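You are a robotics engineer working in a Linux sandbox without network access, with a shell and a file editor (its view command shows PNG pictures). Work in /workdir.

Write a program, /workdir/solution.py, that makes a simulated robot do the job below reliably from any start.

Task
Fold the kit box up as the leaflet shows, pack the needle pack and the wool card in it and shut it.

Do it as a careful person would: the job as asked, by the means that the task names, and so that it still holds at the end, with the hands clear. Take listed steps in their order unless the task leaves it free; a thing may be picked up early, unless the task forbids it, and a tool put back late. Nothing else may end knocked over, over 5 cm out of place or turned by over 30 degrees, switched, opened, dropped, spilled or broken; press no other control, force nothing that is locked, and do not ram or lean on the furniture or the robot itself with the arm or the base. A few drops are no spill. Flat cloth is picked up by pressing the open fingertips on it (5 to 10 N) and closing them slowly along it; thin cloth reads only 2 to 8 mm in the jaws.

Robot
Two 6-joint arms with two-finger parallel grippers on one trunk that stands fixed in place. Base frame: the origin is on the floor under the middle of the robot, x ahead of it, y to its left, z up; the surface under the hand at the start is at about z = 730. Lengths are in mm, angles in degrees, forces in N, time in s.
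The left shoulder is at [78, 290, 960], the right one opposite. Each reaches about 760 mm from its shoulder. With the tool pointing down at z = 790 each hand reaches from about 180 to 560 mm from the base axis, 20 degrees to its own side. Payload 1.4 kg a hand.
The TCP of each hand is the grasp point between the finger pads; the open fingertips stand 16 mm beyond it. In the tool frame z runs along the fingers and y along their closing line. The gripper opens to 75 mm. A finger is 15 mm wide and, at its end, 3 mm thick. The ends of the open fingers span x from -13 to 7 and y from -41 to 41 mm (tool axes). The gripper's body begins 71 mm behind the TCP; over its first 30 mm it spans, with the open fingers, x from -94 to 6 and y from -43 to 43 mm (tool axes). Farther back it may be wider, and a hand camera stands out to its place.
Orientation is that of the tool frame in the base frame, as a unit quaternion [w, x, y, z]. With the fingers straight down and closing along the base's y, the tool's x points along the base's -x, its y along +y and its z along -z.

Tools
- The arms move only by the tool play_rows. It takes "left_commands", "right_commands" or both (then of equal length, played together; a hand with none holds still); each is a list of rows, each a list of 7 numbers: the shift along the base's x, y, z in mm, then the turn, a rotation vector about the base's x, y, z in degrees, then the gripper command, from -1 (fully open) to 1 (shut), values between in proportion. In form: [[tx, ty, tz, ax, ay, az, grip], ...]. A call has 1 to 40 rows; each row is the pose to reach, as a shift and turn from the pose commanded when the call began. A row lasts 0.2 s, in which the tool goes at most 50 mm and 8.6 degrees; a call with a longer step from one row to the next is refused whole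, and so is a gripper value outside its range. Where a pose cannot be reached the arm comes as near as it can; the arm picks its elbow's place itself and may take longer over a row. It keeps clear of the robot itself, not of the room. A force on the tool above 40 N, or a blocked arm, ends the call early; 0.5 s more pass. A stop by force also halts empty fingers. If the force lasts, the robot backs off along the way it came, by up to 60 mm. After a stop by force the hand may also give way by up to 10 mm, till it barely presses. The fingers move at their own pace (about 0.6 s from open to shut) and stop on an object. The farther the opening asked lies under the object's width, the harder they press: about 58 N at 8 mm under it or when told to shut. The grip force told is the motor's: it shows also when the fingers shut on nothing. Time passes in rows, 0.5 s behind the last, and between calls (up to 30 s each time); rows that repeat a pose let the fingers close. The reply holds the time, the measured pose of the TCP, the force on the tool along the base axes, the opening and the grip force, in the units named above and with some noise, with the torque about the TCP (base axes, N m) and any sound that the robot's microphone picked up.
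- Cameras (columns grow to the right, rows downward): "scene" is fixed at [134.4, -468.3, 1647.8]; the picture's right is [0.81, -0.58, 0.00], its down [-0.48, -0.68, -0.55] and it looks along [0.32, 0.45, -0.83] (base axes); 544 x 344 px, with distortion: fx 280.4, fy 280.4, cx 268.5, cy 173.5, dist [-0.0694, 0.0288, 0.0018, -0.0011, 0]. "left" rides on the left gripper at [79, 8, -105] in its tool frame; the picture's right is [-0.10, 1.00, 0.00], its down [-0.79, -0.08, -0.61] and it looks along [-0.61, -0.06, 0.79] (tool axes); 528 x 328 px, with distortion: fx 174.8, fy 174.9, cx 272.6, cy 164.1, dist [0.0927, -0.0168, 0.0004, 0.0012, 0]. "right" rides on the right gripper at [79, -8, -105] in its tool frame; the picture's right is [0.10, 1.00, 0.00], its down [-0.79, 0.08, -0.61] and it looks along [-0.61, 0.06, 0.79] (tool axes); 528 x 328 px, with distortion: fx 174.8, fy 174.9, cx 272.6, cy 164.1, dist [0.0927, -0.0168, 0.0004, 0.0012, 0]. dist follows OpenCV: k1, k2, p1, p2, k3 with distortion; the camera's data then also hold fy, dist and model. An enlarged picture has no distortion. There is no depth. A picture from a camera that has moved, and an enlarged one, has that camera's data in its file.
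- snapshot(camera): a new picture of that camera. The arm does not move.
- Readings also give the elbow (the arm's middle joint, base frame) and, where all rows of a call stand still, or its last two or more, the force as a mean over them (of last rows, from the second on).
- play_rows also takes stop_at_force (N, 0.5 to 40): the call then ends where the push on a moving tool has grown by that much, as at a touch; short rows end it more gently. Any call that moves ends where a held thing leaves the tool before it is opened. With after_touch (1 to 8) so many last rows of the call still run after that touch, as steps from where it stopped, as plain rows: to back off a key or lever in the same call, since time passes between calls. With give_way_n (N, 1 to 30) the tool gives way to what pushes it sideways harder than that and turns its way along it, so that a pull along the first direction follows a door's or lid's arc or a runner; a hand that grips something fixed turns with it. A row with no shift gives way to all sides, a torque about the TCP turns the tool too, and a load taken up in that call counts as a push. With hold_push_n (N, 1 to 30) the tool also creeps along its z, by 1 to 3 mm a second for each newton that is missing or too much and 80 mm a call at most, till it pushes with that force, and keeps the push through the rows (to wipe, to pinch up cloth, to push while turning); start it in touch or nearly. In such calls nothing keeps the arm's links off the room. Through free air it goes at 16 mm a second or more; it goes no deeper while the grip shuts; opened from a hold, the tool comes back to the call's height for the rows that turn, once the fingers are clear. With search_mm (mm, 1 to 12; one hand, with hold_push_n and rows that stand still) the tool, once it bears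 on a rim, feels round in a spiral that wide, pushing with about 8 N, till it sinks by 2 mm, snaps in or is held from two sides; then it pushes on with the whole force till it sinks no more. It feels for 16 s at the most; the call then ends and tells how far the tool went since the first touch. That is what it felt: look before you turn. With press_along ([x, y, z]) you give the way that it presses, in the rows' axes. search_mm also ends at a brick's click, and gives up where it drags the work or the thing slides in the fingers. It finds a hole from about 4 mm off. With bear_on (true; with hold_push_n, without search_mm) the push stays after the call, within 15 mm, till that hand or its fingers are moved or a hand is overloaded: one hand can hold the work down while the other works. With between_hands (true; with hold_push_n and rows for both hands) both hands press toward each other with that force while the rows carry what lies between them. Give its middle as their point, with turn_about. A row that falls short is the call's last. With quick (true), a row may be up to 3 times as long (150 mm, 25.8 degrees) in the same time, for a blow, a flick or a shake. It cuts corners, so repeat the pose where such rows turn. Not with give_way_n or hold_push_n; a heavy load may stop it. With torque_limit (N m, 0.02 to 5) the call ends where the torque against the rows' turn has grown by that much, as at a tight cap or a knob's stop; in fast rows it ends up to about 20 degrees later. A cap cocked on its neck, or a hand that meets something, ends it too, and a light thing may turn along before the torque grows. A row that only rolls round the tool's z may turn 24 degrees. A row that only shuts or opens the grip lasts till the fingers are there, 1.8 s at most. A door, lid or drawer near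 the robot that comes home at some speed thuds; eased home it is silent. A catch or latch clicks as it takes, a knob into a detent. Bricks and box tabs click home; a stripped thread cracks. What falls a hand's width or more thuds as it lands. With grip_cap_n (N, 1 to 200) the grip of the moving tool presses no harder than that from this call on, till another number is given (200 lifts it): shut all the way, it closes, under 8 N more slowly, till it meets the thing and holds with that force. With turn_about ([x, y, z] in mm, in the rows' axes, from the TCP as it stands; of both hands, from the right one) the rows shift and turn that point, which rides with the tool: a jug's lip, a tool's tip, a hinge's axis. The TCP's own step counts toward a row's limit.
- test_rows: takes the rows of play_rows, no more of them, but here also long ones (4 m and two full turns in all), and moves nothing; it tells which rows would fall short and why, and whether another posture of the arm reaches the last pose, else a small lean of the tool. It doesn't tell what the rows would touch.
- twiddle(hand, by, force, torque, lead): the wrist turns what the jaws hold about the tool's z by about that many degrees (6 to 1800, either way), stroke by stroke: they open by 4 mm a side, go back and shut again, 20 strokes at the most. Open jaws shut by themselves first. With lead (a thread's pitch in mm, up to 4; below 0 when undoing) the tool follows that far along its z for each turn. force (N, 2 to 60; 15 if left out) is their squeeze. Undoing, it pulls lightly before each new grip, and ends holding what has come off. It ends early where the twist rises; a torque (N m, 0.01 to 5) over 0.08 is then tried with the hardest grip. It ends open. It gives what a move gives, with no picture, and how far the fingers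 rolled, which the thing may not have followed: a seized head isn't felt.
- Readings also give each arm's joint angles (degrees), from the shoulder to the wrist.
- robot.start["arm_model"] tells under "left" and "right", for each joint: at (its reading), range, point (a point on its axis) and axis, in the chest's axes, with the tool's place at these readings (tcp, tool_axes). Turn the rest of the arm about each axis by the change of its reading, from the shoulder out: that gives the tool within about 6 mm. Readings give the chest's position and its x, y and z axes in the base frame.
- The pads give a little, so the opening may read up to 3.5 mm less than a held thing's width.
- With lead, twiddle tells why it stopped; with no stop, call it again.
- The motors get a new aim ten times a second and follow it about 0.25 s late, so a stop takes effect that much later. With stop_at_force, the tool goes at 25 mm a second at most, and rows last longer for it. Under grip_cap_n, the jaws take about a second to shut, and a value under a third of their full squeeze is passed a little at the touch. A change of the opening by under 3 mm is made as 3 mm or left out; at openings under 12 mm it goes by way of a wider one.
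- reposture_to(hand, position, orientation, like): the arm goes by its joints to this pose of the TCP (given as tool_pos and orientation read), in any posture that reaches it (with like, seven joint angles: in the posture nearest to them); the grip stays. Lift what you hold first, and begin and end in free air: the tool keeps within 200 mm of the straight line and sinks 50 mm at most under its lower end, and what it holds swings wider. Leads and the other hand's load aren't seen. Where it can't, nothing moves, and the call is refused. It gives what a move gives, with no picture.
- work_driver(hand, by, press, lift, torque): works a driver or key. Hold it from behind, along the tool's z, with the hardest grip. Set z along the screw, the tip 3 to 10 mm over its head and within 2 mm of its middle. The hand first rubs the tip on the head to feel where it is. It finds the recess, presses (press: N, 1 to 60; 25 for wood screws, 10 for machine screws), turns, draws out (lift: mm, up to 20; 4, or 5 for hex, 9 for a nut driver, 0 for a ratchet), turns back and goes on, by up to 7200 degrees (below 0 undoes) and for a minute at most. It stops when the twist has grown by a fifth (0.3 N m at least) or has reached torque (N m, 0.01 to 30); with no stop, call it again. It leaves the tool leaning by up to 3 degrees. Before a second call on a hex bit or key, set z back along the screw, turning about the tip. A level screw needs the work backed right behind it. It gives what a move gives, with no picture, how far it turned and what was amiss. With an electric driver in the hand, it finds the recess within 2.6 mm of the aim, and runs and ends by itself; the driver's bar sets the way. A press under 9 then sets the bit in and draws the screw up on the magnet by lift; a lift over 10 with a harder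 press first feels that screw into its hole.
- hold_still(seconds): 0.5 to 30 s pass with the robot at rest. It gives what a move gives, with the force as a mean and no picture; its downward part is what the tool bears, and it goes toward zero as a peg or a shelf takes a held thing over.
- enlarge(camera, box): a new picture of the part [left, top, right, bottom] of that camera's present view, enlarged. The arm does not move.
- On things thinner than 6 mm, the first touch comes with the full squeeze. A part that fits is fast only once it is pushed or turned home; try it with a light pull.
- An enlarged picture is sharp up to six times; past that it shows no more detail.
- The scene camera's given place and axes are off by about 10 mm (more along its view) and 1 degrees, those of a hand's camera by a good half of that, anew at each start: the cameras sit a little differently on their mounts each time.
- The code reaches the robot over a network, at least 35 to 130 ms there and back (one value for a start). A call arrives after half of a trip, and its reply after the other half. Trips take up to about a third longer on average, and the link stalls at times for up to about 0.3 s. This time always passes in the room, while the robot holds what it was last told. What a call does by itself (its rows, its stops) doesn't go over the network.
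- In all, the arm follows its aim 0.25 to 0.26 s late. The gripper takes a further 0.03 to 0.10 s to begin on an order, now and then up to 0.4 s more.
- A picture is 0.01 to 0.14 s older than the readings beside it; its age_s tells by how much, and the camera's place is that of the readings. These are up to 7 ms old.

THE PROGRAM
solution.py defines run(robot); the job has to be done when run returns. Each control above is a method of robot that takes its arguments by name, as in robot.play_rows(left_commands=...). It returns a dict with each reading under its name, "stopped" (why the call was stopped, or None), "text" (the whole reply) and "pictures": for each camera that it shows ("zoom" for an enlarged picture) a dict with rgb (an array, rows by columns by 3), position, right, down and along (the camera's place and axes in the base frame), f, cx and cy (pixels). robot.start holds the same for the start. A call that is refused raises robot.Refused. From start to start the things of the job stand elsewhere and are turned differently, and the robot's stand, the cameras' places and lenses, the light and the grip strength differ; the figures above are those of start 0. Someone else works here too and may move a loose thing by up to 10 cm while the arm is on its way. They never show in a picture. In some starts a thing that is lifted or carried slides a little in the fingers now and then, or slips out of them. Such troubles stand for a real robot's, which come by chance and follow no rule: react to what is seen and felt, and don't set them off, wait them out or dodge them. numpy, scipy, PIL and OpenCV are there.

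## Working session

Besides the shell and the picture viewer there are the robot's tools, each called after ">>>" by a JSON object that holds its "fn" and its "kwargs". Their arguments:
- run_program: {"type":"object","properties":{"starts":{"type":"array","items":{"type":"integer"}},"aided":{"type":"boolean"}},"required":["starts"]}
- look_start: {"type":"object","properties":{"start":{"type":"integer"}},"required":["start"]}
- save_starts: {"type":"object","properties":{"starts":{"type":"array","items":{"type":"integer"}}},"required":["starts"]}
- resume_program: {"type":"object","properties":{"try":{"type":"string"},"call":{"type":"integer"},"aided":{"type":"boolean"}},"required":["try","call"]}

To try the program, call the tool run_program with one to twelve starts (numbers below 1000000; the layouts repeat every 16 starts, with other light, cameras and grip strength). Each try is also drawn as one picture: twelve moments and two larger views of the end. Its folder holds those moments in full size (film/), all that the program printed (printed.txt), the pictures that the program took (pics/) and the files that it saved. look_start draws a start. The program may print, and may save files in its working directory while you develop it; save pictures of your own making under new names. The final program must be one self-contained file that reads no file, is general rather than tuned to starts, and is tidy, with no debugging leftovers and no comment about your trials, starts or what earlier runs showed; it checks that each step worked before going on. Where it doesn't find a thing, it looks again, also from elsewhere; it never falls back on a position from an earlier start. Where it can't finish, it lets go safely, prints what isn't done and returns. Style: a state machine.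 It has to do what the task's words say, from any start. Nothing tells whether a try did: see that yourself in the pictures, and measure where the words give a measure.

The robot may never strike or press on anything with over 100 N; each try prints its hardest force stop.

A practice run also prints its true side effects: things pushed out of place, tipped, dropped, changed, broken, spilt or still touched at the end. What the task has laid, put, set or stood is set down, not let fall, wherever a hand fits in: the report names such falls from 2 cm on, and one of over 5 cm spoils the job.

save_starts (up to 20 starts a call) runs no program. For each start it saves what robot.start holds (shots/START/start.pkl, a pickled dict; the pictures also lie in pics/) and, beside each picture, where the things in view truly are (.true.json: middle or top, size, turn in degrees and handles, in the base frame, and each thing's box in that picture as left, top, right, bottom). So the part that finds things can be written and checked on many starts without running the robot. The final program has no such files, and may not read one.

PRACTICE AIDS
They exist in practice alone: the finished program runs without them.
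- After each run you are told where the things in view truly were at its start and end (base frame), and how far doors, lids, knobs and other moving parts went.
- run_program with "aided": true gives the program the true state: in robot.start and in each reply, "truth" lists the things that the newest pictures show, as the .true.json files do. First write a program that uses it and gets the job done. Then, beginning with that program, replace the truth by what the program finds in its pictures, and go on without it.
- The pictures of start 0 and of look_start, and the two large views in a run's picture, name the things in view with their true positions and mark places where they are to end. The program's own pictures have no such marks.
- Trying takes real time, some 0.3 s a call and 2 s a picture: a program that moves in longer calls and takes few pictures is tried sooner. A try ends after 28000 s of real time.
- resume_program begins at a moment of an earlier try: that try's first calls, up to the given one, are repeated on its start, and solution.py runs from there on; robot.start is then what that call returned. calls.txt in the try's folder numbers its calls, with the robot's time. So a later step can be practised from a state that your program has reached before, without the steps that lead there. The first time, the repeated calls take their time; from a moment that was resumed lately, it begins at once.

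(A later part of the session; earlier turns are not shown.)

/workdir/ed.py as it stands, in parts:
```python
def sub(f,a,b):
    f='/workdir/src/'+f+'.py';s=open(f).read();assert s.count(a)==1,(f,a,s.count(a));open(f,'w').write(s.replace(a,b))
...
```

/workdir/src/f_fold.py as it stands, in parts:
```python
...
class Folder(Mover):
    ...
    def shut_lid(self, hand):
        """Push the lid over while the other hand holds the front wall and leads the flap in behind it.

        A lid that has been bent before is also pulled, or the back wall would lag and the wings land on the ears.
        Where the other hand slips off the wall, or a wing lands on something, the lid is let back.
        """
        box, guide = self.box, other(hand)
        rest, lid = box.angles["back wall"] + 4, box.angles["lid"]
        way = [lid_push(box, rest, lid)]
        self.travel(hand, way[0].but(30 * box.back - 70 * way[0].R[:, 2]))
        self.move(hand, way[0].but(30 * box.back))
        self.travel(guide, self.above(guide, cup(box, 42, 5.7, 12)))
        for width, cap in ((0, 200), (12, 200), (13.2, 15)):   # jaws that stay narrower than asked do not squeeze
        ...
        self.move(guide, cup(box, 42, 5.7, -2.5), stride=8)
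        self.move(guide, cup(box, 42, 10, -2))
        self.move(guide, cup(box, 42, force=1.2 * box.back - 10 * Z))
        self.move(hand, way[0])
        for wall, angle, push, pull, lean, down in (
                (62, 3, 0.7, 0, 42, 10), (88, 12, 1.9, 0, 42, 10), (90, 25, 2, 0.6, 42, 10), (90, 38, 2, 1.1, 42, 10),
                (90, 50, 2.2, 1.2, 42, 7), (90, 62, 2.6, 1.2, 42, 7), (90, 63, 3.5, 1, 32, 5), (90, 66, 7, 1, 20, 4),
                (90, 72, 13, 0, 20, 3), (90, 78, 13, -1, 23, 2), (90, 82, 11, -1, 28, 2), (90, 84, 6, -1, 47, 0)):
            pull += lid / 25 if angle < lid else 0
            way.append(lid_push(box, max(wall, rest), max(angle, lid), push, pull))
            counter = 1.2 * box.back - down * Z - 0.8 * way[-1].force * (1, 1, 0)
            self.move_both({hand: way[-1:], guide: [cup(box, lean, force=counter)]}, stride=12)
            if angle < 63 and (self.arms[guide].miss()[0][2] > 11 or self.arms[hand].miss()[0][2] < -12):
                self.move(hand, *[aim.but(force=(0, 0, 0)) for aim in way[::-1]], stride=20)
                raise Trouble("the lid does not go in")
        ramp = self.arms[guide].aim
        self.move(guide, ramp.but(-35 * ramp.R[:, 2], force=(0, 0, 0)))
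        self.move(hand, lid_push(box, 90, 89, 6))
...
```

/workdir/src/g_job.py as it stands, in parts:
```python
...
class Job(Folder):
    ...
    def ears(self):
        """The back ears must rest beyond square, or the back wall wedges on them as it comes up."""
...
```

```bash
cd /workdir; cat src/g_job.py
```

```text
# ---------------------------------------------------------------- the job

SLOTS = {"needle pack": 36, "wool card": -19}   # from the floor's middle toward the back wall

# state: what it achieves, how often it may run, and the creases that it works on
STATES = {
    "find_blank": ("finding the blank", 4, []),
    "calibrate": ("calibrating the arms on the blank", 4, []),
    "find_things": ("finding the needle pack and the wool card", 3, []),
    "make_room": ("making room for the blank", 8, []),
    "sides": ("folding the sides up", 24, ["left side", "right side"]),
    "ears": ("folding the ears in", 10, [name for name in CREASES if name.endswith("ear")]),
    "front_wall": ("folding the front wall up", 14, ["front wall", "inner wall"]),
    "wall_top": ("folding the wall top over", 8, ["front wall", "inner wall"]),
    "inner_wall": ("locking the inner wall", 10, ["front wall", "inner wall"]),
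    "back_wall": ("folding the back wall up", 16, ["back wall", "lid", "lid flap"]),
    "rock_over": ("rocking the box onto its lid", 16, ["back wall"]),
    "lid_creases": ("folding the wings and the flap of the lid", 48, ["left lid wing", "right lid wing", "lid flap"]),
    "rock_back": ("rocking the box back onto its floor", 12, ["back wall"]),
    "pack": ("packing the box", 10, ["back wall"]),
    "shut": ("shutting the lid", 12, ["back wall", "lid"]),
    "inspect": ("tucking the wings and the flap of the lid in", 4, []),
    "leave_edge": ("pushing the box clear of the table's edge", 4, ["lid"]),
}


def footprint(name, patch):
    """Discs (x, y, radius) that cover a thing."""
    length, width = THINGS[name][:2]
    return vec(*[(*(patch.place + t * length * heading(patch.heading))[:2], width / 2)
                 for t in np.linspace(-0.4, 0.4, 5)])


def takings(name, patch):
    """The poses that take a thing across its width, each with a mark for how upright it is."""
    width = THINGS[name][1]
    for flip, lean, roll in product((0, 180), (0, 10, 20, 30), (0, -8, 8, -16, 16)):
        side, raised = heading(patch.heading + flip), 4 + 6 * sind(lean) + 0.6 * width * abs(sind(roll))
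        yield (-0.25 * lean - abs(roll), side,
               Aim(patch.place + raised * Z, turn(side * roll) @ leaning(side, lean), min(width + 24, OPEN)))


class Job(Folder):
    """The state machine. A state does one step, measures the result, and names the state to go on with."""

    def __init__(self, robot):
        super().__init__(robot)
        self.state, self.visits, self.shaken = "find_blank", Counter(), False
        self.calibration, self.survey = None, []
        self.loose = {}

    def run(self):
        while self.state and self.visits[self.state] < STATES[self.state][1]:
            self.visits[self.state] += 1
            try:
                if self.shaken:
                    self.look_again()
                self.state, self.shaken = getattr(self, self.state)(), False
            except (Trouble, self.robot.Refused, ValueError, cv2.error) as trouble:
                print(f"While {STATES[self.state][0]}: {trouble}.")
                self.shaken = True
                self.stand_clear()
        self.stand_clear()
        if self.state:
            print("Not done:", ", ".join(STATES[state][0] for state in list(STATES)[list(STATES).index(self.state):]))
        else:
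            print("The box is folded, packed and shut.")

    def look_again(self):
        """Measure the creases that the present state works on."""
        creases = STATES[self.state][2]
        if self.state == "shut":
            self.look(self.front_hand, creases, guesses=(SHUT, GAPING))
        elif creases:
            self.look(self.front_hand if "front wall" in creases else self.lid_hand, creases)

    def stand_clear(self):
        """Let go of the card, and take both hands out of the way."""
        for hand in HANDS:
            arm = self.arms[hand]
            try:
                if self.box and clearance(hand, Aim(*arm.pose(), arm.width, np.zeros(3)), self.box.cloud) < 30:
                    arm.rest()
                    self.let_go(hand, min(arm.width + 15, OPEN), 50)
                self.park(hand)
            except (Trouble, self.robot.Refused) as trouble:
                print(f"While standing clear: {trouble}.")

    def angle(self, name):
        return self.box.angles[name]

    def measure_table(self, views):
        self.table_edge, self.far_limit = find_table_edge(views, self.box), self.box.cloud[:, 0].max() + 25

    def find_blank(self):
        self.box, self.table_edge, views = None, -np.inf, []
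        for posts in zip(LOOKOUTS[::2], LOOKOUTS[1::2]):
            views += [self.lookout(*post) for post in posts]
            self.calibration = Calibration(self.arms, find_blank(views))
            if sum(self.calibration.add(view) for view in views):
                self.calibration.solve()
                self.box, self.survey = self.calibration.box, views
                self.measure_table(views)
                return "calibrate"
        raise Trouble("the blank is not in sight")

    def calibration_poses(self, hand, count):
        """Poses that show much of the blank and differ as much as they can in their joint angles."""
        aims = [aim for along, distance in product((-90, 50, 190), (250, 330))
                for aim in self.viewpoints(hand, self.box.place(0, along), distance)]
        aims = [aim for aim, (_, shown) in zip(aims, self.foresee(hand, Fit([], self.box), aims)) if shown > 170]
        if len(aims) < count:
            raise Trouble("the blank cannot be seen from enough sides")
        joints = vec(*[self.arms[hand].joints(aim)[0] for aim in aims])
        joints /= joints.std(0)
        chosen = [np.argmin(np.linalg.norm(joints - joints.mean(0), axis=1))]
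        while len(chosen) < count:
            chosen.append(np.argmax(cdist(joints, joints[chosen]).min(1)))
        return [aims[i] for i in chosen[:1] + sorted(chosen[1:], key=lambda i: joints[i, 5])]

    def calibrate(self):
        calibration, views = self.calibration, []
        for hand in HANDS:
            self.park(other(hand))
            for index, aim in enumerate(self.calibration_poses(hand, 9)):
                self.travel(hand, aim)
                views.append(self.picture(hand))
                if calibration.add(views[-1]) and index < 2:
                    calibration.solve()
            calibration.apexes[hand] = views[-1], find_apexes(views[-9:])
        misses = calibration.solve()
        self.box = calibration.box
        good = Counter(view.arm.hand for (view, _, _), miss in zip(calibration.sightings, misses) if miss < 4)
        if min(good[hand] for hand in HANDS) < max(6, 0.4 * len(misses) - 1):
            return "find_blank"
        self.survey += views
        self.measure_table(views)
        return "find_things"

    def find_things(self):
        for name in THINGS:
            patches = [patch for view in self.survey for patch in view.find(name) if patch.whole or patch.cut]
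            patches.sort(key=lambda patch: (not patch.whole, -patch.area))
            self.locate(name, [patch.place for patch in patches[:3]])
        self.look(self.lid_hand)
        return "make_room"

    def overlook(self, spot, table_edge=-np.inf):
        """A picture of a spot on the table, from as nearly above it as a hand gets."""
        hand = nearer_hand(spot)
        self.park(other(hand))
        aims = self.viewpoints(hand, spot, 260) or self.viewpoints(hand, spot * (0.8, 0.9, 1), 330)
        self.travel(hand, best([(-(aim.R @ GAZE)[2], aim) for aim in aims], "look at the table"))
        return self.picture(hand, table_edge)

    def locate(self, name, hints):
        """Find a loose thing: first at the places hinted at, then all along the table."""
        for spot in [*hints, *[vec(x, y, TABLE) for x in (450, 560, 330) for y in (250, -250, 450, -450, 50)]]:
            for _ in range(3):
                patches = [patch for patch in self.overlook(spot).find(name) if patch.whole or patch.cut]
                if not patches:
                    break
                patch = max(patches, key=lambda patch: (patch.whole, patch.area))
                if patch.whole:
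                    self.loose[name] = patch
                    return patch
                spot = patch.place
        raise Trouble(f"the {name} is not in sight")

    def space(self, at, discs=None):
        """How far the card would be from the loose things, or from other discs, if the box lay elsewhere."""
        if discs is None:
            discs = vec(*[footprint(name, patch) for name, patch in self.loose.items()]).reshape(-1, 3)
        card = (self.box.rim[0] - self.box.place(0, 0)) @ turn(Z * (self.box.yaw - at.yaw)) + (at.x, at.y, 0)
        return np.min(cdist(discs[:, :2], card[:, :2]) - discs[:, 2:], initial=1000)

    def take_up(self, hand, name, pick):
        """Grip a thing. False if it no longer lies where it was found, or if the jaws do not hold it."""
        _, width, height, _ = THINGS[name]
        self.park(other(hand))
        self.approach(hand, pick.but((height + 12) * Z))
        if self.picture(hand).shift_of(name, self.loose[name]) > 8 + 2 * self.visits[self.state]:
            return False
        self.move(hand, pick, stride=12)
        self.settle(hand, within=1.5)
        return self.arms[hand].miss()[0][2] > -9 and height - 6 < self.grip(hand, 0, cap=22) < width + 6

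    def set_free(self, hand, name):
        arm = self.arms[hand]
        self.move(hand, arm.aim.but(width=min(max(arm.width, THINGS[name][1]) + 9, OPEN)))
        self.lift(hand, 60)

    def plan_shove(self, name, lane):
        """The hand, the grip and the shortest shift over bare table that get a thing out of the blank's lane."""
        patch, cells = self.loose[name], GRID[..., :2].reshape(-1, 2)
        discs = footprint(name, patch)
        bare = from_above(self.survey, "table") > 0.5 + 0.2 * from_above(self.survey, "open")
        taken = cells[~bare.ravel() & (cdist(cells, discs[:, :2]).min(1) > discs[0, 2] + 55)]
        arm, farthest = self.arms[nearer_hand(patch.place)], max(self.far_limit - 30 - max(discs[:, 0]), 0)
        for shift in sorted((vec(*step, 0) for step in product(range(-240, 241, 20), repeat=2)), key=np.linalg.norm):
            if (self.space(lane, discs + shift) > 42 and shift[0] <= farthest
                    and min(cdist(discs[:, :2] + t * shift[:2], taken).min() for t in (0.5, 1)) > discs[0, 2] + 25):
                options = [(mark, (arm.hand, pick, shift)) for mark, _, pick in takings(name, patch)
                           if arm.room([pick.but(way + up * Z) for way in (0, shift) for up in (0, 60)]) > 6]
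                if options:
                    return best(options, f"shift the {name}")

    def make_room(self):
        sign = np.sign(self.box.back[1])
        lane = Box(np.clip(self.table_edge + 105, 385, 412), -15 * sign, 90 - 87 * sign)
        for name, patch in self.loose.items():
            plan = self.space(lane, footprint(name, patch)) < 27 and self.plan_shove(name, lane)
            if plan and self.visits["make_room"] < 6:
                hand, pick, shift = plan
                if self.take_up(hand, name, pick):
                    self.move(hand, pick.but(shift, width=0), stride=12)
                self.set_free(hand, name)
                self.locate(name, [patch.place + shift, patch.place])
                return "make_room"
        return "sides"

    def arrange(self, *shifts, x=405, least=None):
        """Slide the box to where the hands work best, as far as the table and the loose things allow.

        That is at x, and by one of the shifts from the middle toward the lid's side; the farther from those, the
        nearer to the robot, down to the least x. True if the box was moved.
        """
        box, sign, options = self.box, np.sign(self.box.back[1]), []
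        x, least = min(x, self.far_limit - 140), least or np.clip(self.table_edge + 105, 375, 412)
        for y, nearer, turned in product(range(-200, 201, 10), (0, 20, 40), (0, -7, 7, -14, 14)):
            off = min(abs(y - sign * shift) for shift in shifts)
            goal = Box(max(least, x - off / 2 - nearer), y, 90 - 87 * sign + turned, box.angles)
            cost = off + 1.5 * nearer + 8 * abs(turned) + 0.2 * abs(y - box.y) + 6 * max(0, 35 - self.space(goal))
            options.append((cost, goal))
        for _, goal in sorted(options, key=lambda option: option[0]):
            offs = vec(goal.x - box.x, goal.y - box.y, wrapped(goal.yaw - box.yaw))
            if np.all(abs(offs) < vec(18, 40, 6) / (1 + self.shaken)):
                return False
            if min(self.space(box.toward(goal, t)) for t in np.linspace(0, 1, 9)) > min(12, self.space(box) - 1):
                (self.lead if self.angle("front wall") > 80 else self.slide)(goal)
                self.look(self.lid_hand)
                return True
        return False

    def arrange_for(self, name, *shifts):
        """Slide the box to where a flap on its far side is in reach, or one on its near side lies on the table."""
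        if (self.box.middle(name) - self.box.place(0, 0)) @ self.box.away > 0:
            return self.arrange(*shifts, x=390, least=max(self.table_edge + 55, 340))
        x = np.clip(self.table_edge + 160, 400, 475)
        return self.arrange(*shifts, x=x, least=x)

    def sides(self):
        low = [name for name in self.box.pair("side") if self.angle(name) < 85]
        if not low:
            return "ears"
        name = low[0]
        if self.arrange_for(name, 120, -120):
            return "sides"
        if self.angle(name) < 45:
            self.stroke(name, HANDS, [along * self.box.back for along in (-25, 0, 25)], 130)
        else:
            hand = self.sweep_side(name, 25 if self.angle(name) > 75 else 23)
            self.look(hand, [name], [ear for ear in CREASES if PANELS[ear][0] == name])
        return "sides"

    def fold_ears(self, hand, names, holding_places):
        peaks = {name: 157 + 5 * ("back" in name) + 6 * (self.angle(name) > 60) for name in names}
        ways = [self.ear_way(hand, name, peaks[name]) for name in names]
        self.travel(hand, self.above(hand, ways[0][0]))
        self.hold(other(hand), holding_places, sum(ways, []), 10)
        for name in names:
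            self.fold_ear(hand, name, peaks[name])
        self.lift(other(hand), 40)
        self.look(hand, names, self.box.pair("side"))

    def ears(self):
        """The back ears must rest beyond square, or the back wall wedges on them as it comes up."""
        for hand, end, least, shift, holding in ((self.lid_hand, "back", 90.5, 50, -140),
                                                 (self.front_hand, "front", 85, -50, 190)):
            names = [name for name in self.box.pair(f"{end} ear") if self.angle(name) < least]
            if names:
                if not self.arrange(shift):
                    self.fold_ears(hand, names, [self.box.place(0, holding, CARD)])
                return "ears"
        return "sides" if min(map(self.angle, self.box.pair("side"))) < 80 else "front_wall"

    def front_wall(self):
        hand = self.front_hand
        if self.angle("front wall") > 35:
            return "wall_top"
        if self.arrange(-50):
            return "front_wall"
        if self.angle("front wall") + self.angle("inner wall") > 21:
            self.pull_front(hand)
            self.look(hand, ["front wall", "inner wall"])
        else:
            self.stroke("inner wall", [hand], [-20 * self.box.away], 160, widest=6)
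        return "front_wall"

    def wall_top(self):
        if self.shaken and self.arrange(-50):
            return "wall_top"
        self.bend_wall_top(self.front_hand)
        self.look(self.front_hand, ["front wall", "inner wall"], ["wall top"])
        return "inner_wall" if self.angle("wall top") + self.angle("inner wall") > 42 else "wall_top"

    def inner_wall(self):
        hand = self.front_hand
        if self.shaken and self.arrange(-50):
            return "inner_wall"
        if self.angle("front wall") < 78:
            self.clicks = 0
        if self.clicks < 2:
            self.lock_front(hand)
            self.look(hand, ["front wall"])
        if self.angle("front wall") >= 78:
            self.press_wall_top(hand, (45, 0, -45)[self.visits["inner_wall"] % 3])
            self.look(hand, ["front wall"], [*self.box.pair("side"), *self.box.pair("back ear")])
        if self.angle("front wall") > 83 and self.clicks >= 2:
            self.box = self.box.but(TRAY)
            return "back_wall"
        if self.angle("front wall") >= 78:
            return "inner_wall"
        self.box = self.box.but({"wall top": 48, "inner wall": 55})
        self.look(hand, ["front wall", "inner wall"])
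        return "inner_wall" if self.angle("wall top") + self.angle("inner wall") > 55 else "wall_top"

    def back_wall(self):
        hand, ears = self.lid_hand, self.box.pair("back ear")
        if self.angle("back wall") > 35:
            return "rock_over"
        flat = self.angle("back wall") < 5
        sprung = [name for name in ears if self.angle(name) < (87 if flat else 93)]
        if (flat or self.shaken) and self.arrange(30 if sprung else -20):
            return "back_wall"
        if sprung:
            self.fold_ears(hand, sprung, [self.box.place(0, -71, 55)])
        elif flat and self.angle("lid flap") < 23:
            self.stroke("lid flap", [hand], [-15 * self.box.away], 128, widest=11)
        else:
            self.raise_lid(hand)
            self.look(hand, ["back wall", "lid flap"], ["lid"])
        return "back_wall"

    def rock_over(self):
        """With the box rocked onto its lid, the table backs the creases of the wings and of the flap."""
        if self.angle("tipped"):
            return "lid_creases"
        if self.angle("back wall") <= 35:
            return "back_wall"
        self.lead(self.box.but({"tipped": 1}))
        self.look(self.lid_hand, touched=["lid"])
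        return "rock_over"

    def lid_creases(self):
        hand, low = self.lid_hand, [name for name in self.box.pair("lid wing") if self.angle(name) < 86]
        if not self.angle("tipped"):
            return "rock_over"
        if low:
            if not self.arrange_for(low[0], -50):
                self.stroke(low[0], [hand], [-10 * self.box.back], 167)
        elif self.angle("lid flap") >= 62:
            return "rock_back"
        elif not self.arrange(-30):
            self.stroke("lid flap", [hand], [-15 * self.box.away], 128 + 6 * (self.angle("lid flap") > 54))
        return "lid_creases"

    def rock_back(self):
        wings = self.box.pair("lid wing")
        if self.angle("tipped"):
            self.lead(self.box.but({"tipped": 0}))
            self.look(self.lid_hand, [*wings, "lid flap"], ["lid"])
            return "rock_back"
        if min(map(self.angle, wings)) < 80 or self.angle("lid flap") < 56:
            return "rock_over"
        self.arrange(-30)
        return "pack"

    def plan_transfer(self, name, patch):
        """The hand, and its poses that take a thing and set it in its slot. None if the thing is out of reach."""
        box, options = self.box, []
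        shift = box.place(0, SLOTS[name], CARD) - patch.place
        for hand, (mark, side, pick) in product(HANDS, takings(name, patch)):
            put = pick.but(shift, R=turn(Z * (bearing(-box.away) - bearing(side))) @ pick.R, width=THINGS[name][1] + 8)
            room = self.arms[hand].room([pick, pick.but(40 * Z), put, put.but(75 * Z)])
            if room > 2:
                space = min(clearance(hand, aim, box.standing) for aim in (pick, put, put.but(75 * Z)))
                options.append((2 * min(room, 12) + 1.5 * min(space, 4) + mark, (hand, pick, put)))
        return best(options, f"put the {name} in") if options else None

    def draw_near(self, name, patch):
        """Bear on the top of a thing with a fingertip, and drag it toward where the hand works best."""
        hand, options = nearer_hand(patch.place), []
        way = unit((arm_foot(hand) + 380 * X - patch.place) * (1, 1, 0))
        _, _, height, length = THINGS[name]
        for along, lean in product(np.linspace(-0.38, 0.38, 5), (0, 15, 30, 45)):
            top = patch.place + along * length * heading(patch.heading) + height * Z
            R = leaning(unit((arm_foot(hand) - top) * (1, 1, 0)), lean)
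            aim = Aim(top, R, 0, fingertip(R, X, 0, lean))
            room = self.arms[hand].room([aim.but(force=-8 * Z), aim.but(40 * Z), aim.but(70 * way)])
            if room > 3:
                options.append((min(room, 20) - 0.1 * lean - 20 * abs(along), aim))
        aim = best(options, f"reach the {name}")
        self.park(other(hand))
        self.press(hand, aim, 8)
        self.move(hand, aim.but(70 * way, force=3 * way - 8 * Z), stride=10)
        self.arms[hand].rest()
        self.lift(hand)

    def transfer(self, name, hand, pick, put):
        """Put a thing in its slot, or back where it lay if the way is barred."""
        if self.take_up(hand, name, pick):
            self.carrying = [vec(*pick.R.T @ (vec(x, y, TABLE + 12) - pick.tcp), radius)
                             for x, y, radius in footprint(name, self.loose[name])]
            try:
                self.approach(hand, self.above(hand, put.but(width=0)), within=1.5)
                self.move(hand, put.but(10 * Z, width=0), put.but(-2 * Z, width=0), stride=12)
            except Trouble:
                if self.grip(hand, 0) > THINGS[name][2] - 6:
                    self.travel(hand, pick.but(width=0))
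            finally:
                self.carrying = []
        self.set_free(hand, name)
        self.look(hand)

    def in_tray(self, view, name):
        """The patches of a thing that show in the tray."""
        return [patch for patch in view.find(name, TABLE + CARD)
                if np.linalg.norm(patch.place - self.box.place(0, 0)) < 75]

    def lies_inside(self, name):
        """Whether a thing lies on the floor of the box, clear of where the wings and the flap of the lid go."""
        box, (length, width) = self.box, THINGS[name][:2]
        for patch in self.in_tray(self.overlook(box.place(0, SLOTS[name])), name):
            corners = vec(*product((-length / 2, length / 2), (-width / 2, width / 2), [0]))
            corners = corners @ turn(Z * patch.heading).T + patch.place - box.place(0, 0)
            if np.all(abs(corners @ box.away) < 84) and np.all(abs(corners @ box.back - 8) < 73):
                return True
        return False

    def pack(self):
        missing = [name for name in SLOTS if name in self.loose]
        if self.angle("tipped"):
            return "rock_back"
        if not missing:
            return "shut"
        name = missing[0]
        patch = self.locate(name, [self.loose[name].place, self.box.place(0, SLOTS[name])])
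        plan = self.plan_transfer(name, patch)
        if plan:
            self.transfer(name, *plan)
            if self.lies_inside(name):
                del self.loose[name]
        else:
            self.draw_near(name, patch)
        return "pack"

    def shut(self):
        gape = 180 - self.angle("back wall") - self.angle("lid")
        if self.angle("back wall") > 82 and gape < min(2 + self.visits["shut"], 8):
            return "inspect"
        if gape < 20:
            self.press_lid(self.lid_hand)
        elif self.visits["shut"] == 1 or not self.arrange(-30):
            self.shut_lid(self.lid_hand)
        self.look_again()
        return "shut"

    def inspect(self):
        """The things must be hidden, and no card may show where a wing or the flap would lie if it had stayed out."""
        for name in (*self.box.pair("lid wing"), "lid flap"):
            outside = self.box.but({name: 10})
            view = self.overlook(outside.middle(name), self.table_edge)
            if any(self.in_tray(view, thing) for thing in THINGS):
                self.box = self.box.but(GAPING)
                self.look(self.front_hand, STATES["shut"][2])
                return "shut"
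            if view.mismatch(self.box, view.camera()) - view.mismatch(outside, view.camera()) > 500:
                self.look(self.lid_hand)
                return "inspect"
        return "leave_edge"

    def leave_edge(self):
        overhang = self.table_edge - self.box.cloud[:, 0].min()
        if overhang < 12:
            return None
        self.push_box(overhang + 15)
        self.look(self.lid_hand)
        return "leave_edge"


def run(robot):
    Job(robot).run()
```

```bash
cd /workdir; cat src/dev.py; cat go.sh mk.sh ed.py
```

```text
# ================================================================ DEV ONLY
import pickle,os,glob,time as _time,traceback,sys as _sys
from PIL import Image
np.set_printoptions(precision=1,suppress=True,linewidth=220)
MOCK=os.getcwd().startswith('/tmp/mk')
_LOG=open('log.txt','w');_V=open('calls_log.txt','w')
def log(*a): print(*a,file=_LOG,flush=True);print(*a,file=_V,flush=True)
def vlog(*a): print(*a,file=_V,flush=True)
def things(r):
    t=r.get('truth') or [];t=t['things'] if isinstance(t,dict) else t
    return {x['name']:x for x in t}
def ab(n): return ''.join(w[0] for w in n.split())
TRUTH={}
def tstr(names=None):
    k=TRUTH.get('kit box')
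    if not k: return ''
    return f"{[int(x) for x in k['centre'][:2]]} {k.get('yaw')} t{k.get('tilt')} "+' '.join(ab(n[8:])+'='+str(round(x['now'])) for n,x in sorted(TRUTH.items()) if 'now' in x and abs(x['now'])>2.5 and (names is None or n[8:] in names))
_take=Body.take
def take(s,r):
    s.calls=getattr(s,'calls',0)+1;s.now=r.get('time_s');s.last=r
    TRUTH.update(things(r))
    odd=[l for l in r['text'].split('\n') if l and not l.startswith(('time_s','left_','right_','chest ','left joints allow','right joints allow','taken','stops so far','stopped','picture'))]
    out=_take(s,r)
    st=[f for f in traceback.extract_stack() if f.name not in('take','play','move','move_both','<listcomp>','w','grip','wait','work')];where='/'.join(f.name for f in st[-2:])+':'+str(st[-1].lineno)
    if (odd or r.get('stopped')) : (vlog if 'left the tool' in str(r.get('stopped')) else log)('  NOTE',where,(r.get('stopped') or '')[11:(160 if 'limit' in str(r.get('stopped')) else 70)],*[o[:110] for o in odd])
    if s.box and not MOCK:
        B=turn(Z*s.box.yaw);h=[h for h in HANDS if np.linalg.norm(s.arms[h].place()[:2]-(s.box.x,s.box.y))<380 and s.arms[h].place()[2]<920]
        vlog(f'   #{s.calls}',where,*[f"{x[0]}{(s.arms[x].place(s.arms[x].aim.point)-s.box.place(0,0))@B} m{s.arms[x].miss()[0]@B} w{s.arms[x].width:.1f} g{r[x+'_gripper_force']:.0f} F{np.linalg.norm(r[x+'_force']):.0f} L{np.linalg.norm(getattr(s.arms[x],'goal',s.arms[x].command)[0]-s.arms[x].reading[0]):.0f}" for x in h],'|',tstr(STATES[s.state or 'shut'][2]+['back wall' if s.state=='lid_creases' else 'wall top']))
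    return out
Body.take=take
_picture=Mover.picture
class Spy:
    def __init__(s,r): s.r=r
    def __getattr__(s,n): return getattr(s.r,n)
    def snapshot(s,**k):
        s.shot=s.r.snapshot(**k);TRUTH.update(things(s.shot));return s.shot
def picture(s,hand,*a):
    v=_picture(s,hand,*a);s.calls+=1
    if not MOCK: pickle.dump({'pic':s.robot.shot['pictures'][hand],'truth':dict(TRUTH),'hand':hand,'box':s.box and (s.box.x,s.box.y,s.box.yaw,s.box.angles),'other':s.balls(other(hand)),'edge':s.table_edge,'arms':{h:dict(vars(a),aim=None) for h,a in s.arms.items()}},open(f'p{s.calls:04d}.pkl','wb'))
    return v
Mover.picture=picture
def wrap(cls,name,after):
    f=getattr(cls,name)
    def w(s,*a,**k):
        c=getattr(s,'calls',0);r=f(s,*a,**k);after(s,r,c,*a,**k);return r
    setattr(cls,name,w)
wrap(Arm,'order',lambda s,r,c,a:setattr(s,'goal',r))
def after_look(s,r,c,hand,folded=(),touched=(),guesses=()):
    b=s.box;k=TRUTH.get('kit box');T=lambda n:TRUTH.get('kit box '+n,{}).get('now',np.nan)
    e=f"err{vec(b.x-k['centre'][0],b.y-k['centre'][1],wrapped(b.yaw-k['yaw']))}" if k and not MOCK else ''
    log(f'  see {hand[0]} ({b.x:.0f},{b.y:.0f},{b.yaw:.0f})',e,*[f"{ab(n)}={b.angles[n]:.0f}"+(f"/{T(n):.0f}" if e else '') for n in(*folded,*touched)],f'q{FIT.share:.2f}/{FIT.count}/{len(FIT.views)}',*(['TIP',k and k['tilt']] if b.angles['tipped'] or k and k['tilt']>3 else []))
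wrap(Mover,'look',after_look)
def keep_fit(s,*a,**k):
    global FIT
    if not('FIT' in globals() and FIT.views is s.views and FIT.n==len(s.views) and FIT.share>s.share): FIT=s;s.n=len(s.views)
wrap(Fit,'refine',keep_fit)
wrap(Folder,'plan_stroke',lambda s,r,c,name,*a:log(f"  stroke {ab(name)} {r[0][0]} cam{(r[1].side@(s.box.back+s.box.away)):+.0f} tilt{r[1].tilt} roll{r[1].roll:.0f} d{r[1].foot:.0f} peak{r[1].peak:.0f} N{min(-s.arms[r[0]].bearable(x)[2] for x in r[1].way):.0f} room{s.arms[r[0]].room(r[1].way):.0f}"))
wrap(Folder,'slide',lambda s,r,c,g:log(f'  slide to ({g.x:.0f},{g.y:.0f},{g.yaw:.0f})'))
for _n in('sweep_side','fold_ear','pull_front','bend_wall_top','lock_front','raise_lid','lead','shut_lid'): wrap(Folder,_n,lambda s,r,c,*a,_n=_n:log(' ',_n,f'#{c}-{s.calls}'))
if MOCK: wrap(Folder,'press_wall_top',lambda s,*a:setattr(s,'clicks',2))
def after_locate(s,r,c,name,hints):
    t=TRUTH.get(name);log('  found',name,r.place[:2],round(r.heading),t and vec(*(r.place[:2]-t['centre'][:2]),(r.heading-t['yaw']+90)%180-90),f'calls {s.calls-c}')
wrap(Job,'locate',after_locate)
wrap(View,'shift_of',lambda s,r,c,name,p:log('  shift_of',name,round(r,1)))
wrap(Job,'plan_shove',lambda s,r,c,name,l:log('  shove',name,r and (r[0],r[2])))
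wrap(Job,'plan_transfer',lambda s,r,c,name,p:log('  transfer',name,r and (r[0],r[1].R[:,2]*10)))
wrap(Job,'draw_near',lambda s,r,c,name,p:log('  draw_near',name,f'#{c}-{s.calls}'))
wrap(Job,'lies_inside',lambda s,r,c,name:log('  inside',name,r,TRUTH.get(name)and(TRUTH[name]['centre'],TRUTH[name]['yaw'],TRUTH[name]['tilt'])))
_solve=Calibration.solve
def solve(s):
    m=_solve(s)
    if len(s.apexes)==2: log('  calib',len(m),m,*[s.arms[h].errors[15:] for h in HANDS])
    return m
Calibration.solve=solve
wrap(Job,'calibrate',lambda s,r,c:log('  edge',s.table_edge,'far',round(s.far_limit),r,vec(s.box.x,s.box.y,s.box.yaw),tstr()))
def plain(o):
    if isinstance(o,(Aim,Arm,Box,View)): return ('OBJ',type(o).__name__,{k:plain(v) for k,v in vars(o).items() if k not in('frames','rim','cloud','standing','airspace','rgb','light','tint','things','table','card')})
    if isinstance(o,Patch): return ('PATCH',tuple(o))
    if type(o) is dict: return {k:plain(v) for k,v in o.items()}
    return o
def unplain(o):
    if type(o) is tuple and len(o) and isinstance(o[0],str):
        if o[0]=='PATCH': return Patch(*o[1])
        x=globals()[o[1]].__new__(globals()[o[1]]);vars(x).update(unplain(o[2]));return x
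    if type(o) is dict: return {k:unplain(v) for k,v in o.items()}
    return o
class Stop(BaseException): pass
FORCE=None;STOP_AT=None;MAXV={};CHANGE=lambda s:None
def state_hook(name):
    f=getattr(Job,name)
    def w(s):
        if s.visits[name]==1: log(f'== {name} #{getattr(s,"calls",0)} t={getattr(s,"now",0)} real={_time.time()-T0:.0f}',tstr())
        if name not in('find_blank','calibrate','find_things','make_room') and not MOCK:
            pickle.dump((plain({k:v for k,v in vars(s).items() if k not in('robot','calibration','survey','last')}),dict(TRUTH)),open(f'st_{s.now:.1f}.pkl','wb'));vlog('STATE',name,s.calls,s.now)
        if name==STOP_AT or s.visits[name]>MAXV.get(name,99): raise Stop
        try: return f(s)
        except Exception as e:
            log('  TROUBLE',repr(e),[f'{x.name}:{x.lineno}' for x in traceback.extract_tb(e.__traceback__)][1:]);raise
    setattr(Job,name,w)
for _n in STATES: state_hook(_n)
T0=_time.time()
def run(robot):
    global JOB
    JOB=job=Job(Spy(robot));TRUTH.update(things(robot.start));t=robot.start['time_s']
    if t>0:
        for f in [FORCE] if FORCE else sorted([f for f in glob.glob('/workdir/runs/*/st_*.pkl') if abs(float(f.split('st_')[-1][:-4])-t)<1.5],key=lambda f:(round(abs(float(f.split('st_')[-1][:-4])-t),1),f)):
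            d,T=pickle.load(open(f,'rb'));d=unplain(d)
            if FORCE or max(np.linalg.norm(d['arms'][h].reading[0]-robot.start[h+'_tool_pos']) for h in HANDS)<2: break
        else: raise RuntimeError(f'no state for {t}')
        vars(job).update(d);job.box.angles.setdefault('tipped',0.);TRUTH.update(T);job.visits.clear();log('resumed',f)
        for h in HANDS: job.framing[h].arm=job.arms[h];vars(job.arms[h]).setdefault('unsure',False)
        if FORCE:
            for a in job.arms.values(): a.read(robot.start);a.command=a.reading;a.unsure=True;a.aim.width=a.width;a.rest()
            job.shaken=True
        try: CHANGE(job)
        except SystemExit: return
    try: job.run()
    except Stop: pass
    log('END',job.state,f'#{job.calls} t={job.now} real={_time.time()-T0:.0f}',tstr(),*[(TRUTH[n]['centre'],TRUTH[n]['yaw']) for n in THINGS if n in TRUTH and not MOCK])
_mm=View.mismatch
def mm(s,b,c):
    r=_mm(s,b,c)
    if JOB.state=='inspect' and _sys._getframe(1).f_code.co_name=='inspect': log('  mismatch',r)
    return r
View.mismatch=mm
if MOCK:
    _sl=Folder.shut_lid;_miss=Arm.miss
    def sl(s,h):
        Arm.miss=lambda a:(np.zeros(3),np.zeros(3))
        try: _sl(s,h)
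        finally: Arm.miss=_miss
    Folder.shut_lid=sl
#!/bin/bash
# go.sh [extra python line]: build the dev program
cd /workdir; cat src/[a-g]_*.py src/dev.py > solution.py; echo "$1" >> solution.py; python3 -m py_compile solution.py
#!/bin/bash
cd /workdir; ./go.sh; export OMP_NUM_THREADS=1 OPENBLAS_NUM_THREADS=1
echo "$@" | tr ' ' '\n' | xargs -P2 -I{} sh -c 'python3 mock.py {} > /tmp/o{} 2>&1'
for n in "$@"; do echo "--- $n $(tail -n 2 /tmp/o$n | tr '\n' ' ' | cut -c1-150) $(grep 'slide to\|shove' /tmp/mk$n/log.txt | sed 's/.*slide to //;s/array//' | tr -d '\n')"; grep "!!\|TROUBLE" /tmp/mk$n/log.txt | cut -c1-170 | awk '!s[$0]++' | head -${MAXL:-8}; done
def sub(f,a,b):
    f='/workdir/src/'+f+'.py';s=open(f).read();assert s.count(a)==1,(f,a,s.count(a));open(f,'w').write(s.replace(a,b))
def between(f,a,b,new):
    f='/workdir/src/'+f+'.py';s=open(f).read();assert s.count(a)==1,(f,a,s.count(a));i=s.index(a);j=s.index(b,i+1);open(f,'w').write(s[:i]+new+s[j:])
```

```bash
cd /workdir; python3 - <<'E'
from ed import *
sub('f_fold','''        A lid that has been bent before is also pulled, or the back wall would lag and the wings land on the ears.
''','')
sub('f_fold','''            pull += lid / 25 if angle < lid else 0
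''','')
E
awk 'length>120{print FILENAME": "FNR}' src/[a-g]_*.py; time ./mk.sh 3 12
```

```text
--- 3 The box is folded, packed and shut. mock ok 920 calls  (375,90,177)(460,70,177)(405,20,177)
    !! left near body -6 arrange_for/arrange/slide 1360
    !! left near body -8 look/park/travel 1080
--- 12 The box is folded, packed and shut. mock ok 887 calls  (340,-20,3)(410,-20,3)(380,0,3)
real	1m21.333s
user	2m24.603s
sys	0m4.779s
```

```bash
cd /workdir; cat src/e_move.py
```

```text
# ---------------------------------------------------------------- getting about and looking

GAZE = vec(-sind(18), 0, cosd(18))   # the middle of what the fingers leave free of the picture
LOOKOUTS = [(hand, x, y) for x, y in ((300, 180), (330, 430), (420, 120), (450, 350)) for hand in HANDS]


def fingertip(R, toward, width, tilt=0):
    """The tool point at the end of the pad of the finger that lies toward a direction; if tilted, its low corner."""
    return vec(6 * np.sign(tilt), np.sign(R[:, 1] @ toward) * width / 2, 16)


def leaning(camera_side, lean, toward=None):
    """The tool pointing down, with its wrist leant toward a direction (by default the camera's side)."""
    toward = camera_side if toward is None else toward
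    return turn(np.cross(Z, toward) * lean) @ tool_axes(-Z, camera_side)


def clearance(hand, aim, points):
    balls = bulk(hand, aim)[:-5]
    return np.min(cdist(balls[:, :3], points) - balls[:, 3:], initial=100)


def best(options, what):
    """The choice with the highest score among (score, choice) pairs."""
    if not options:
        raise Trouble(f"no way was found to {what}")
    return max(options, key=lambda option: option[0])[1]


class Mover(Body):
    """Free moves round the box, and pictures that keep its model true."""

    def __init__(self, robot):
        super().__init__(robot)
        self.box = None
        self.table_edge, self.far_limit = -np.inf, np.inf
        self.framing = {}

    def balls(self, hand):
        return bulk(hand, self.arms[hand].aim)

    def holding(self, hand):
        return self.arms[hand].aim.force.any()

    def above(self, hand, aim, margin=20):
        """The aim, lifted till the hand and its load pass over the box and over low things."""
        load = [(*(aim.tcp + aim.R @ ball[:3]), ball[3]) for ball in self.carrying]
        balls = np.vstack([bulk(hand, aim)[:-5], *load])
        lift = np.max(TABLE + (0 if load else 45) + balls[:, 3] - balls[:, 2])
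        if self.box:
            cloud = self.box.airspace
            reach = (balls[:, 3:] + margin) ** 2 - cdist(balls[:, :2], cloud[:, :2], "sqeuclidean")
            lift = max(lift, np.max(np.where(reach > 0, cloud[:, 2] + np.sqrt(abs(reach)) - balls[:, 2:3], 0)))
        return aim.but(max(lift, 0) * Z)

    def route(self, hand, aim):
        """Up, across by the joints, and down to an aim. The arm draws in where it gets no higher as it is."""
        arm, options = self.arms[hand], []
        start, end = (arm.reachable(self.above(hand, a.about(TIP).but(force=(0, 0, 0))))
                      for a in (arm.aim.but(width=max(arm.aim.width, aim.width)), aim))
        q0, q1 = arm.joints(start)[0], arm.joints(end)[0]
        count = int(max(abs(q1 - q0).max() / 7, np.linalg.norm(end.place - start.place) / 30)) + 2
        for bow in (0, 50, 100, 150):
            across = [arm.aim_at(q, start.width) for q in np.linspace(q0, q1, count)]
            across = [a.but(bow * min(1, 2.5 * t, 2.5 - 2.5 * t) * unit((arm_foot(hand) - a.place) * (1, 1, 0)))
                      for a, t in zip(across, np.linspace(0, 1, count))]
            heights = np.maximum([self.above(hand, a).place[2] for a in across], min(start.place[2], end.place[2]))
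            heights = np.minimum(np.maximum.accumulate(heights), np.maximum.accumulate(heights[::-1])[::-1])
            way = [arm.reachable(a.but((heights[max(i - 1, 0):i + 2].max() - a.place[2]) * Z))
                   for i, a in enumerate(across)]
            lack = sum(self.above(hand, a, 14).place[2] - a.place[2] for a in way)
            options.append((-lack - bow / 20, [a.but(width=aim.width) for a in way]))
            if lack < 3:
                break
        return [start.but(width=arm.aim.width), *best(options, "get across"), end, aim]

    def travel(self, hand, aim, yielding=False):
        """Go to an aim through free air. The other hand makes way first, unless it holds the box."""
        arm = self.arms[hand]
        if arm.unsure:
            self.lift(hand, 30)
            arm.regain()
        way = self.route(hand, aim)
        if not yielding and not self.holding(other(hand)):
            if min(gap(bulk(hand, step), self.balls(other(hand))) for step in way) < 25:
                self.park(other(hand))
        arm.trim[:] = 0
        self.move(hand, *way, aim, stride=40, swing=7.5)
        if arm.unsure:
            arm.regain()
            self.move(hand, aim)

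    def park(self, hand):
        place = arm_foot(hand) * (1, 1.6, 1) + 190 * X
        aim = Aim(place - 15 * Z, leaning(unit(arm_foot(hand) - place), 0), OPEN)
        if np.linalg.norm(self.arms[hand].place() - aim.place) > 30:
            self.travel(hand, aim, yielding=True)

    def approach(self, hand, aim, within=2.0):
        self.travel(hand, aim)
        self.settle(hand, within=within)

    def lift(self, hand, by=40):
        arm = self.arms[hand]
        eased = arm.aim.but(force=(0, 0, 0))
        self.move(hand, eased, arm.reachable(eased.but(by * Z)))

    def let_go(self, hand, width=30, by=45):
        """Open the jaws and draw them back along the fingers."""
        arm = self.arms[hand]
        self.move(hand, arm.aim.but(force=(0, 0, 0), width=width))
        self.move(hand, arm.reachable(arm.aim.but(-by * arm.aim.R[:, 2])))

    def picture(self, hand, table_edge=-np.inf):
        picture = self.robot.snapshot(camera=hand)["pictures"][hand]
        view = View(self.arms[hand], picture, self.balls(other(hand)), table_edge)
        if self.arms[hand].width > OPEN - 3:
            self.framing[hand] = view
        return view

    def lookout(self, hand, x, y):
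        """A picture from high above the table."""
        self.travel(hand, Aim(vec(x, y if hand == "left" else -y, 970), leaning(-X, 10), OPEN))
        return self.picture(hand, self.table_edge)

    def viewpoints(self, hand, target, distance):
        """The free poses from which a hand's camera faces a target."""
        arm, home, aims = self.arms[hand], bearing(arm_foot(hand) - target), []
        holder = self.balls(other(hand)) if self.holding(other(hand)) else None
        for side, lean, roll in product(range(-105, 106, 35), (-15, 5, 25, 42), (-28, 0, 28)):
            R = turn(heading(home + side) * roll) @ leaning(heading(home + side), lean)
            aim = Aim(target, R, OPEN, HAND_CAMERA + distance * GAZE).about(TIP)
            if arm.room([aim]) > 4:
                aim = self.above(hand, aim, 30)
                balls = bulk(hand, aim)
                if (arm.room([aim]) > 4 and trunk_gap(hand, balls) > 20
                        and np.max(balls[:-5, 0] + balls[:-5, 3]) < self.far_limit
                        and (holder is None or gap(balls, holder) > 35)):
                    aims.append(aim)
        return aims

    def foresee(self, hand, fit, aims):
        return fit.foresee([self.framing[hand].imagined(aim) for aim in aims], self.balls(other(hand)), self.table_edge)

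    def look(self, hand, folded=(), touched=(), guesses=()):
        """Measure where the box lies, the creases that were just folded, and those that may have shifted a little.

        Guesses are other sets of angles that may have come about; the second view is chosen to show the first of
        them. A crease that shows poorly keeps its expected angle, unless the pictures speak against it.
        """
        arm, views, tried = self.arms[hand], [], []
        creases = {**dict.fromkeys(touched, 6.0), **dict.fromkeys(folded, 25.0)}
        rivals = [self.box.but(guess) for guess in guesses]
        if self.box.angles["back wall"] > 25 > self.box.angles["lid"]:
            creases = {"back wall": 4.0, "lid": 3.0, **creases}
            rivals.append(self.box.but({"tipped": 1 - self.box.angles["tipped"]}))
        wanted = vec(1, 1, 0.4, *[1.2 if name in folded else 4 for name in creases])
        fit = Fit(views, self.box, creases)
        if not self.holding(other(hand)):
            self.park(other(hand))
        for count in range(5):
            foreseen = Fit([], rivals[0], creases) if guesses and count == 1 else fit
            box = foreseen.box
            target = 0.3 * box.place(0, 0) + 0.7 * np.mean([box.middle(name) for name in folded or ["floor"]], axis=0)
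            aims = self.viewpoints(hand, target, 240) or self.viewpoints(hand, target, 360)
            aims = [aim for aim in aims if all(abs(arm.joints(aim)[0] - q).max() > 12 for q in tried)] or aims
            if not aims:
                break
            options = [(-np.sum((doubt / wanted) ** 2) - 0.004 * abs(arm.joints(aim)[0] - arm.q).max(), aim)
                       for aim, (doubt, _) in zip(aims, self.foresee(hand, foreseen, aims))]
            self.travel(hand, best(options, "look at the box"))
            views.append(self.picture(hand, self.table_edge))
            tried.append(arm.q)
            fit = Fit(views, self.box, creases).search().refine()
            for rival in (Fit(views, self.box, creases), *[Fit(views, box, creases).search() for box in rivals]):
                if rival.refine().share > fit.share + 0.04 and rival.count > 0.9 * fit.count:
                    fit = rival
            if not fit.is_sound():
                views = views[-1:]
                fit = Fit(views, find_moved(views, [self.box, *rivals]), creases).search().refine()
            if fit.is_sound() and fit.count > 40:
                doubts, expected = np.sqrt(np.diag(fit.covariance)), fit.prior.angles
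                self.box = fit.box.but(expected)
                if len(views) > 2 or len(views) > bool(folded) and np.all(doubts < 2 * wanted):
                    self.box = fit.box.but({name: expected[name] for name, change, doubt
                                            in zip(creases, fit.values[3:], doubts[3:]) if abs(change) < 2 * doubt > 6})
                    return
        self.box = find_lost([self.lookout(*post) for post in LOOKOUTS], self.box)
        raise Trouble("the box does not show as it should")
```

```bash
cd /workdir; ./go.sh; cat sm.py
```

```text
import sys,glob,re,collections
# sm.py RUN : short account of each try
for d in sorted(glob.glob(f'/workdir/runs/{sys.argv[1]}*'),key=lambda d:int(d.split('start')[-1])):
    L=open(d+'/log.txt').read().split('\n');out=[];st=None;c=collections.Counter();errs=[];qs=[]
    def flush():
        if st: out.append(st[:5]+':'+','.join(f'{k}{v if v>1 else ""}' for k,v in c.items()))
        c.clear()
    T=[]
    for l in L:
        w=l.split()
        if not w: continue
        if w[0]=='==': flush();st=w[1] if w[1] not in('find_blank','calibrate','find_things') else None
        elif w[0]=='stroke': c[w[1]]+=1
        elif w[0] in('slide','sweep_side','fold_ear','pull_front','bend_wall_top','lock_front','raise_lid','lead','shut_lid','shove','transfer'): c[w[0][:3]+w[0].partition('_')[2][:1]]+=1
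        elif w[0]=='TROUBLE':
            m=re.match(r".*?\(['\"](.*?)['\"]\).*?\[(.*)\]",l);T.append((m.group(1)[:38]+'@'+'/'.join(x.strip(" '") for x in m.group(2).split(',') if not x.strip(" '").startswith(('w:','move','play')))) if m else l[:150])
        elif w[0]=='NOTE':
            k='blk' if 'blocked' in l else 'F40' if '40 N' in l else 'body' if 'body' in l else 'click'*l.count('click')+('P' if 'press' in l else '') if 'click' in l else 'thud' if 'thud' in l else 'note';c[k]+=1
        elif w[0]=='see':
            m=re.search(r'err\[(.*?)\]',l)
            if m: errs.append([float(x) for x in m.group(1).split()])
            qs.append(float(re.search(r' q([\d.]+)',l).group(1)))
        elif w[0]=='edge': out.append('edge'+w[1][:3])
        elif w[0]=='inside' and 'False' in l: c['OUT']+=1
    flush()
    import numpy as np
    e=np.array(errs) if errs else np.zeros((1,3))
    print(d.split('/')[-1],' '.join(out),'| err',np.median(e,0)[:2].round(),'sd',e.std(0)[:2].round(1),'q',min(qs or [0]))
    for t,n in collections.Counter(T).items(): print('    T',n,t)
    print('   ',[l for l in L if l.startswith('END')][-1][:230] if any(l.startswith('END') for l in L) else 'NO END '+L[-2][:100])
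```

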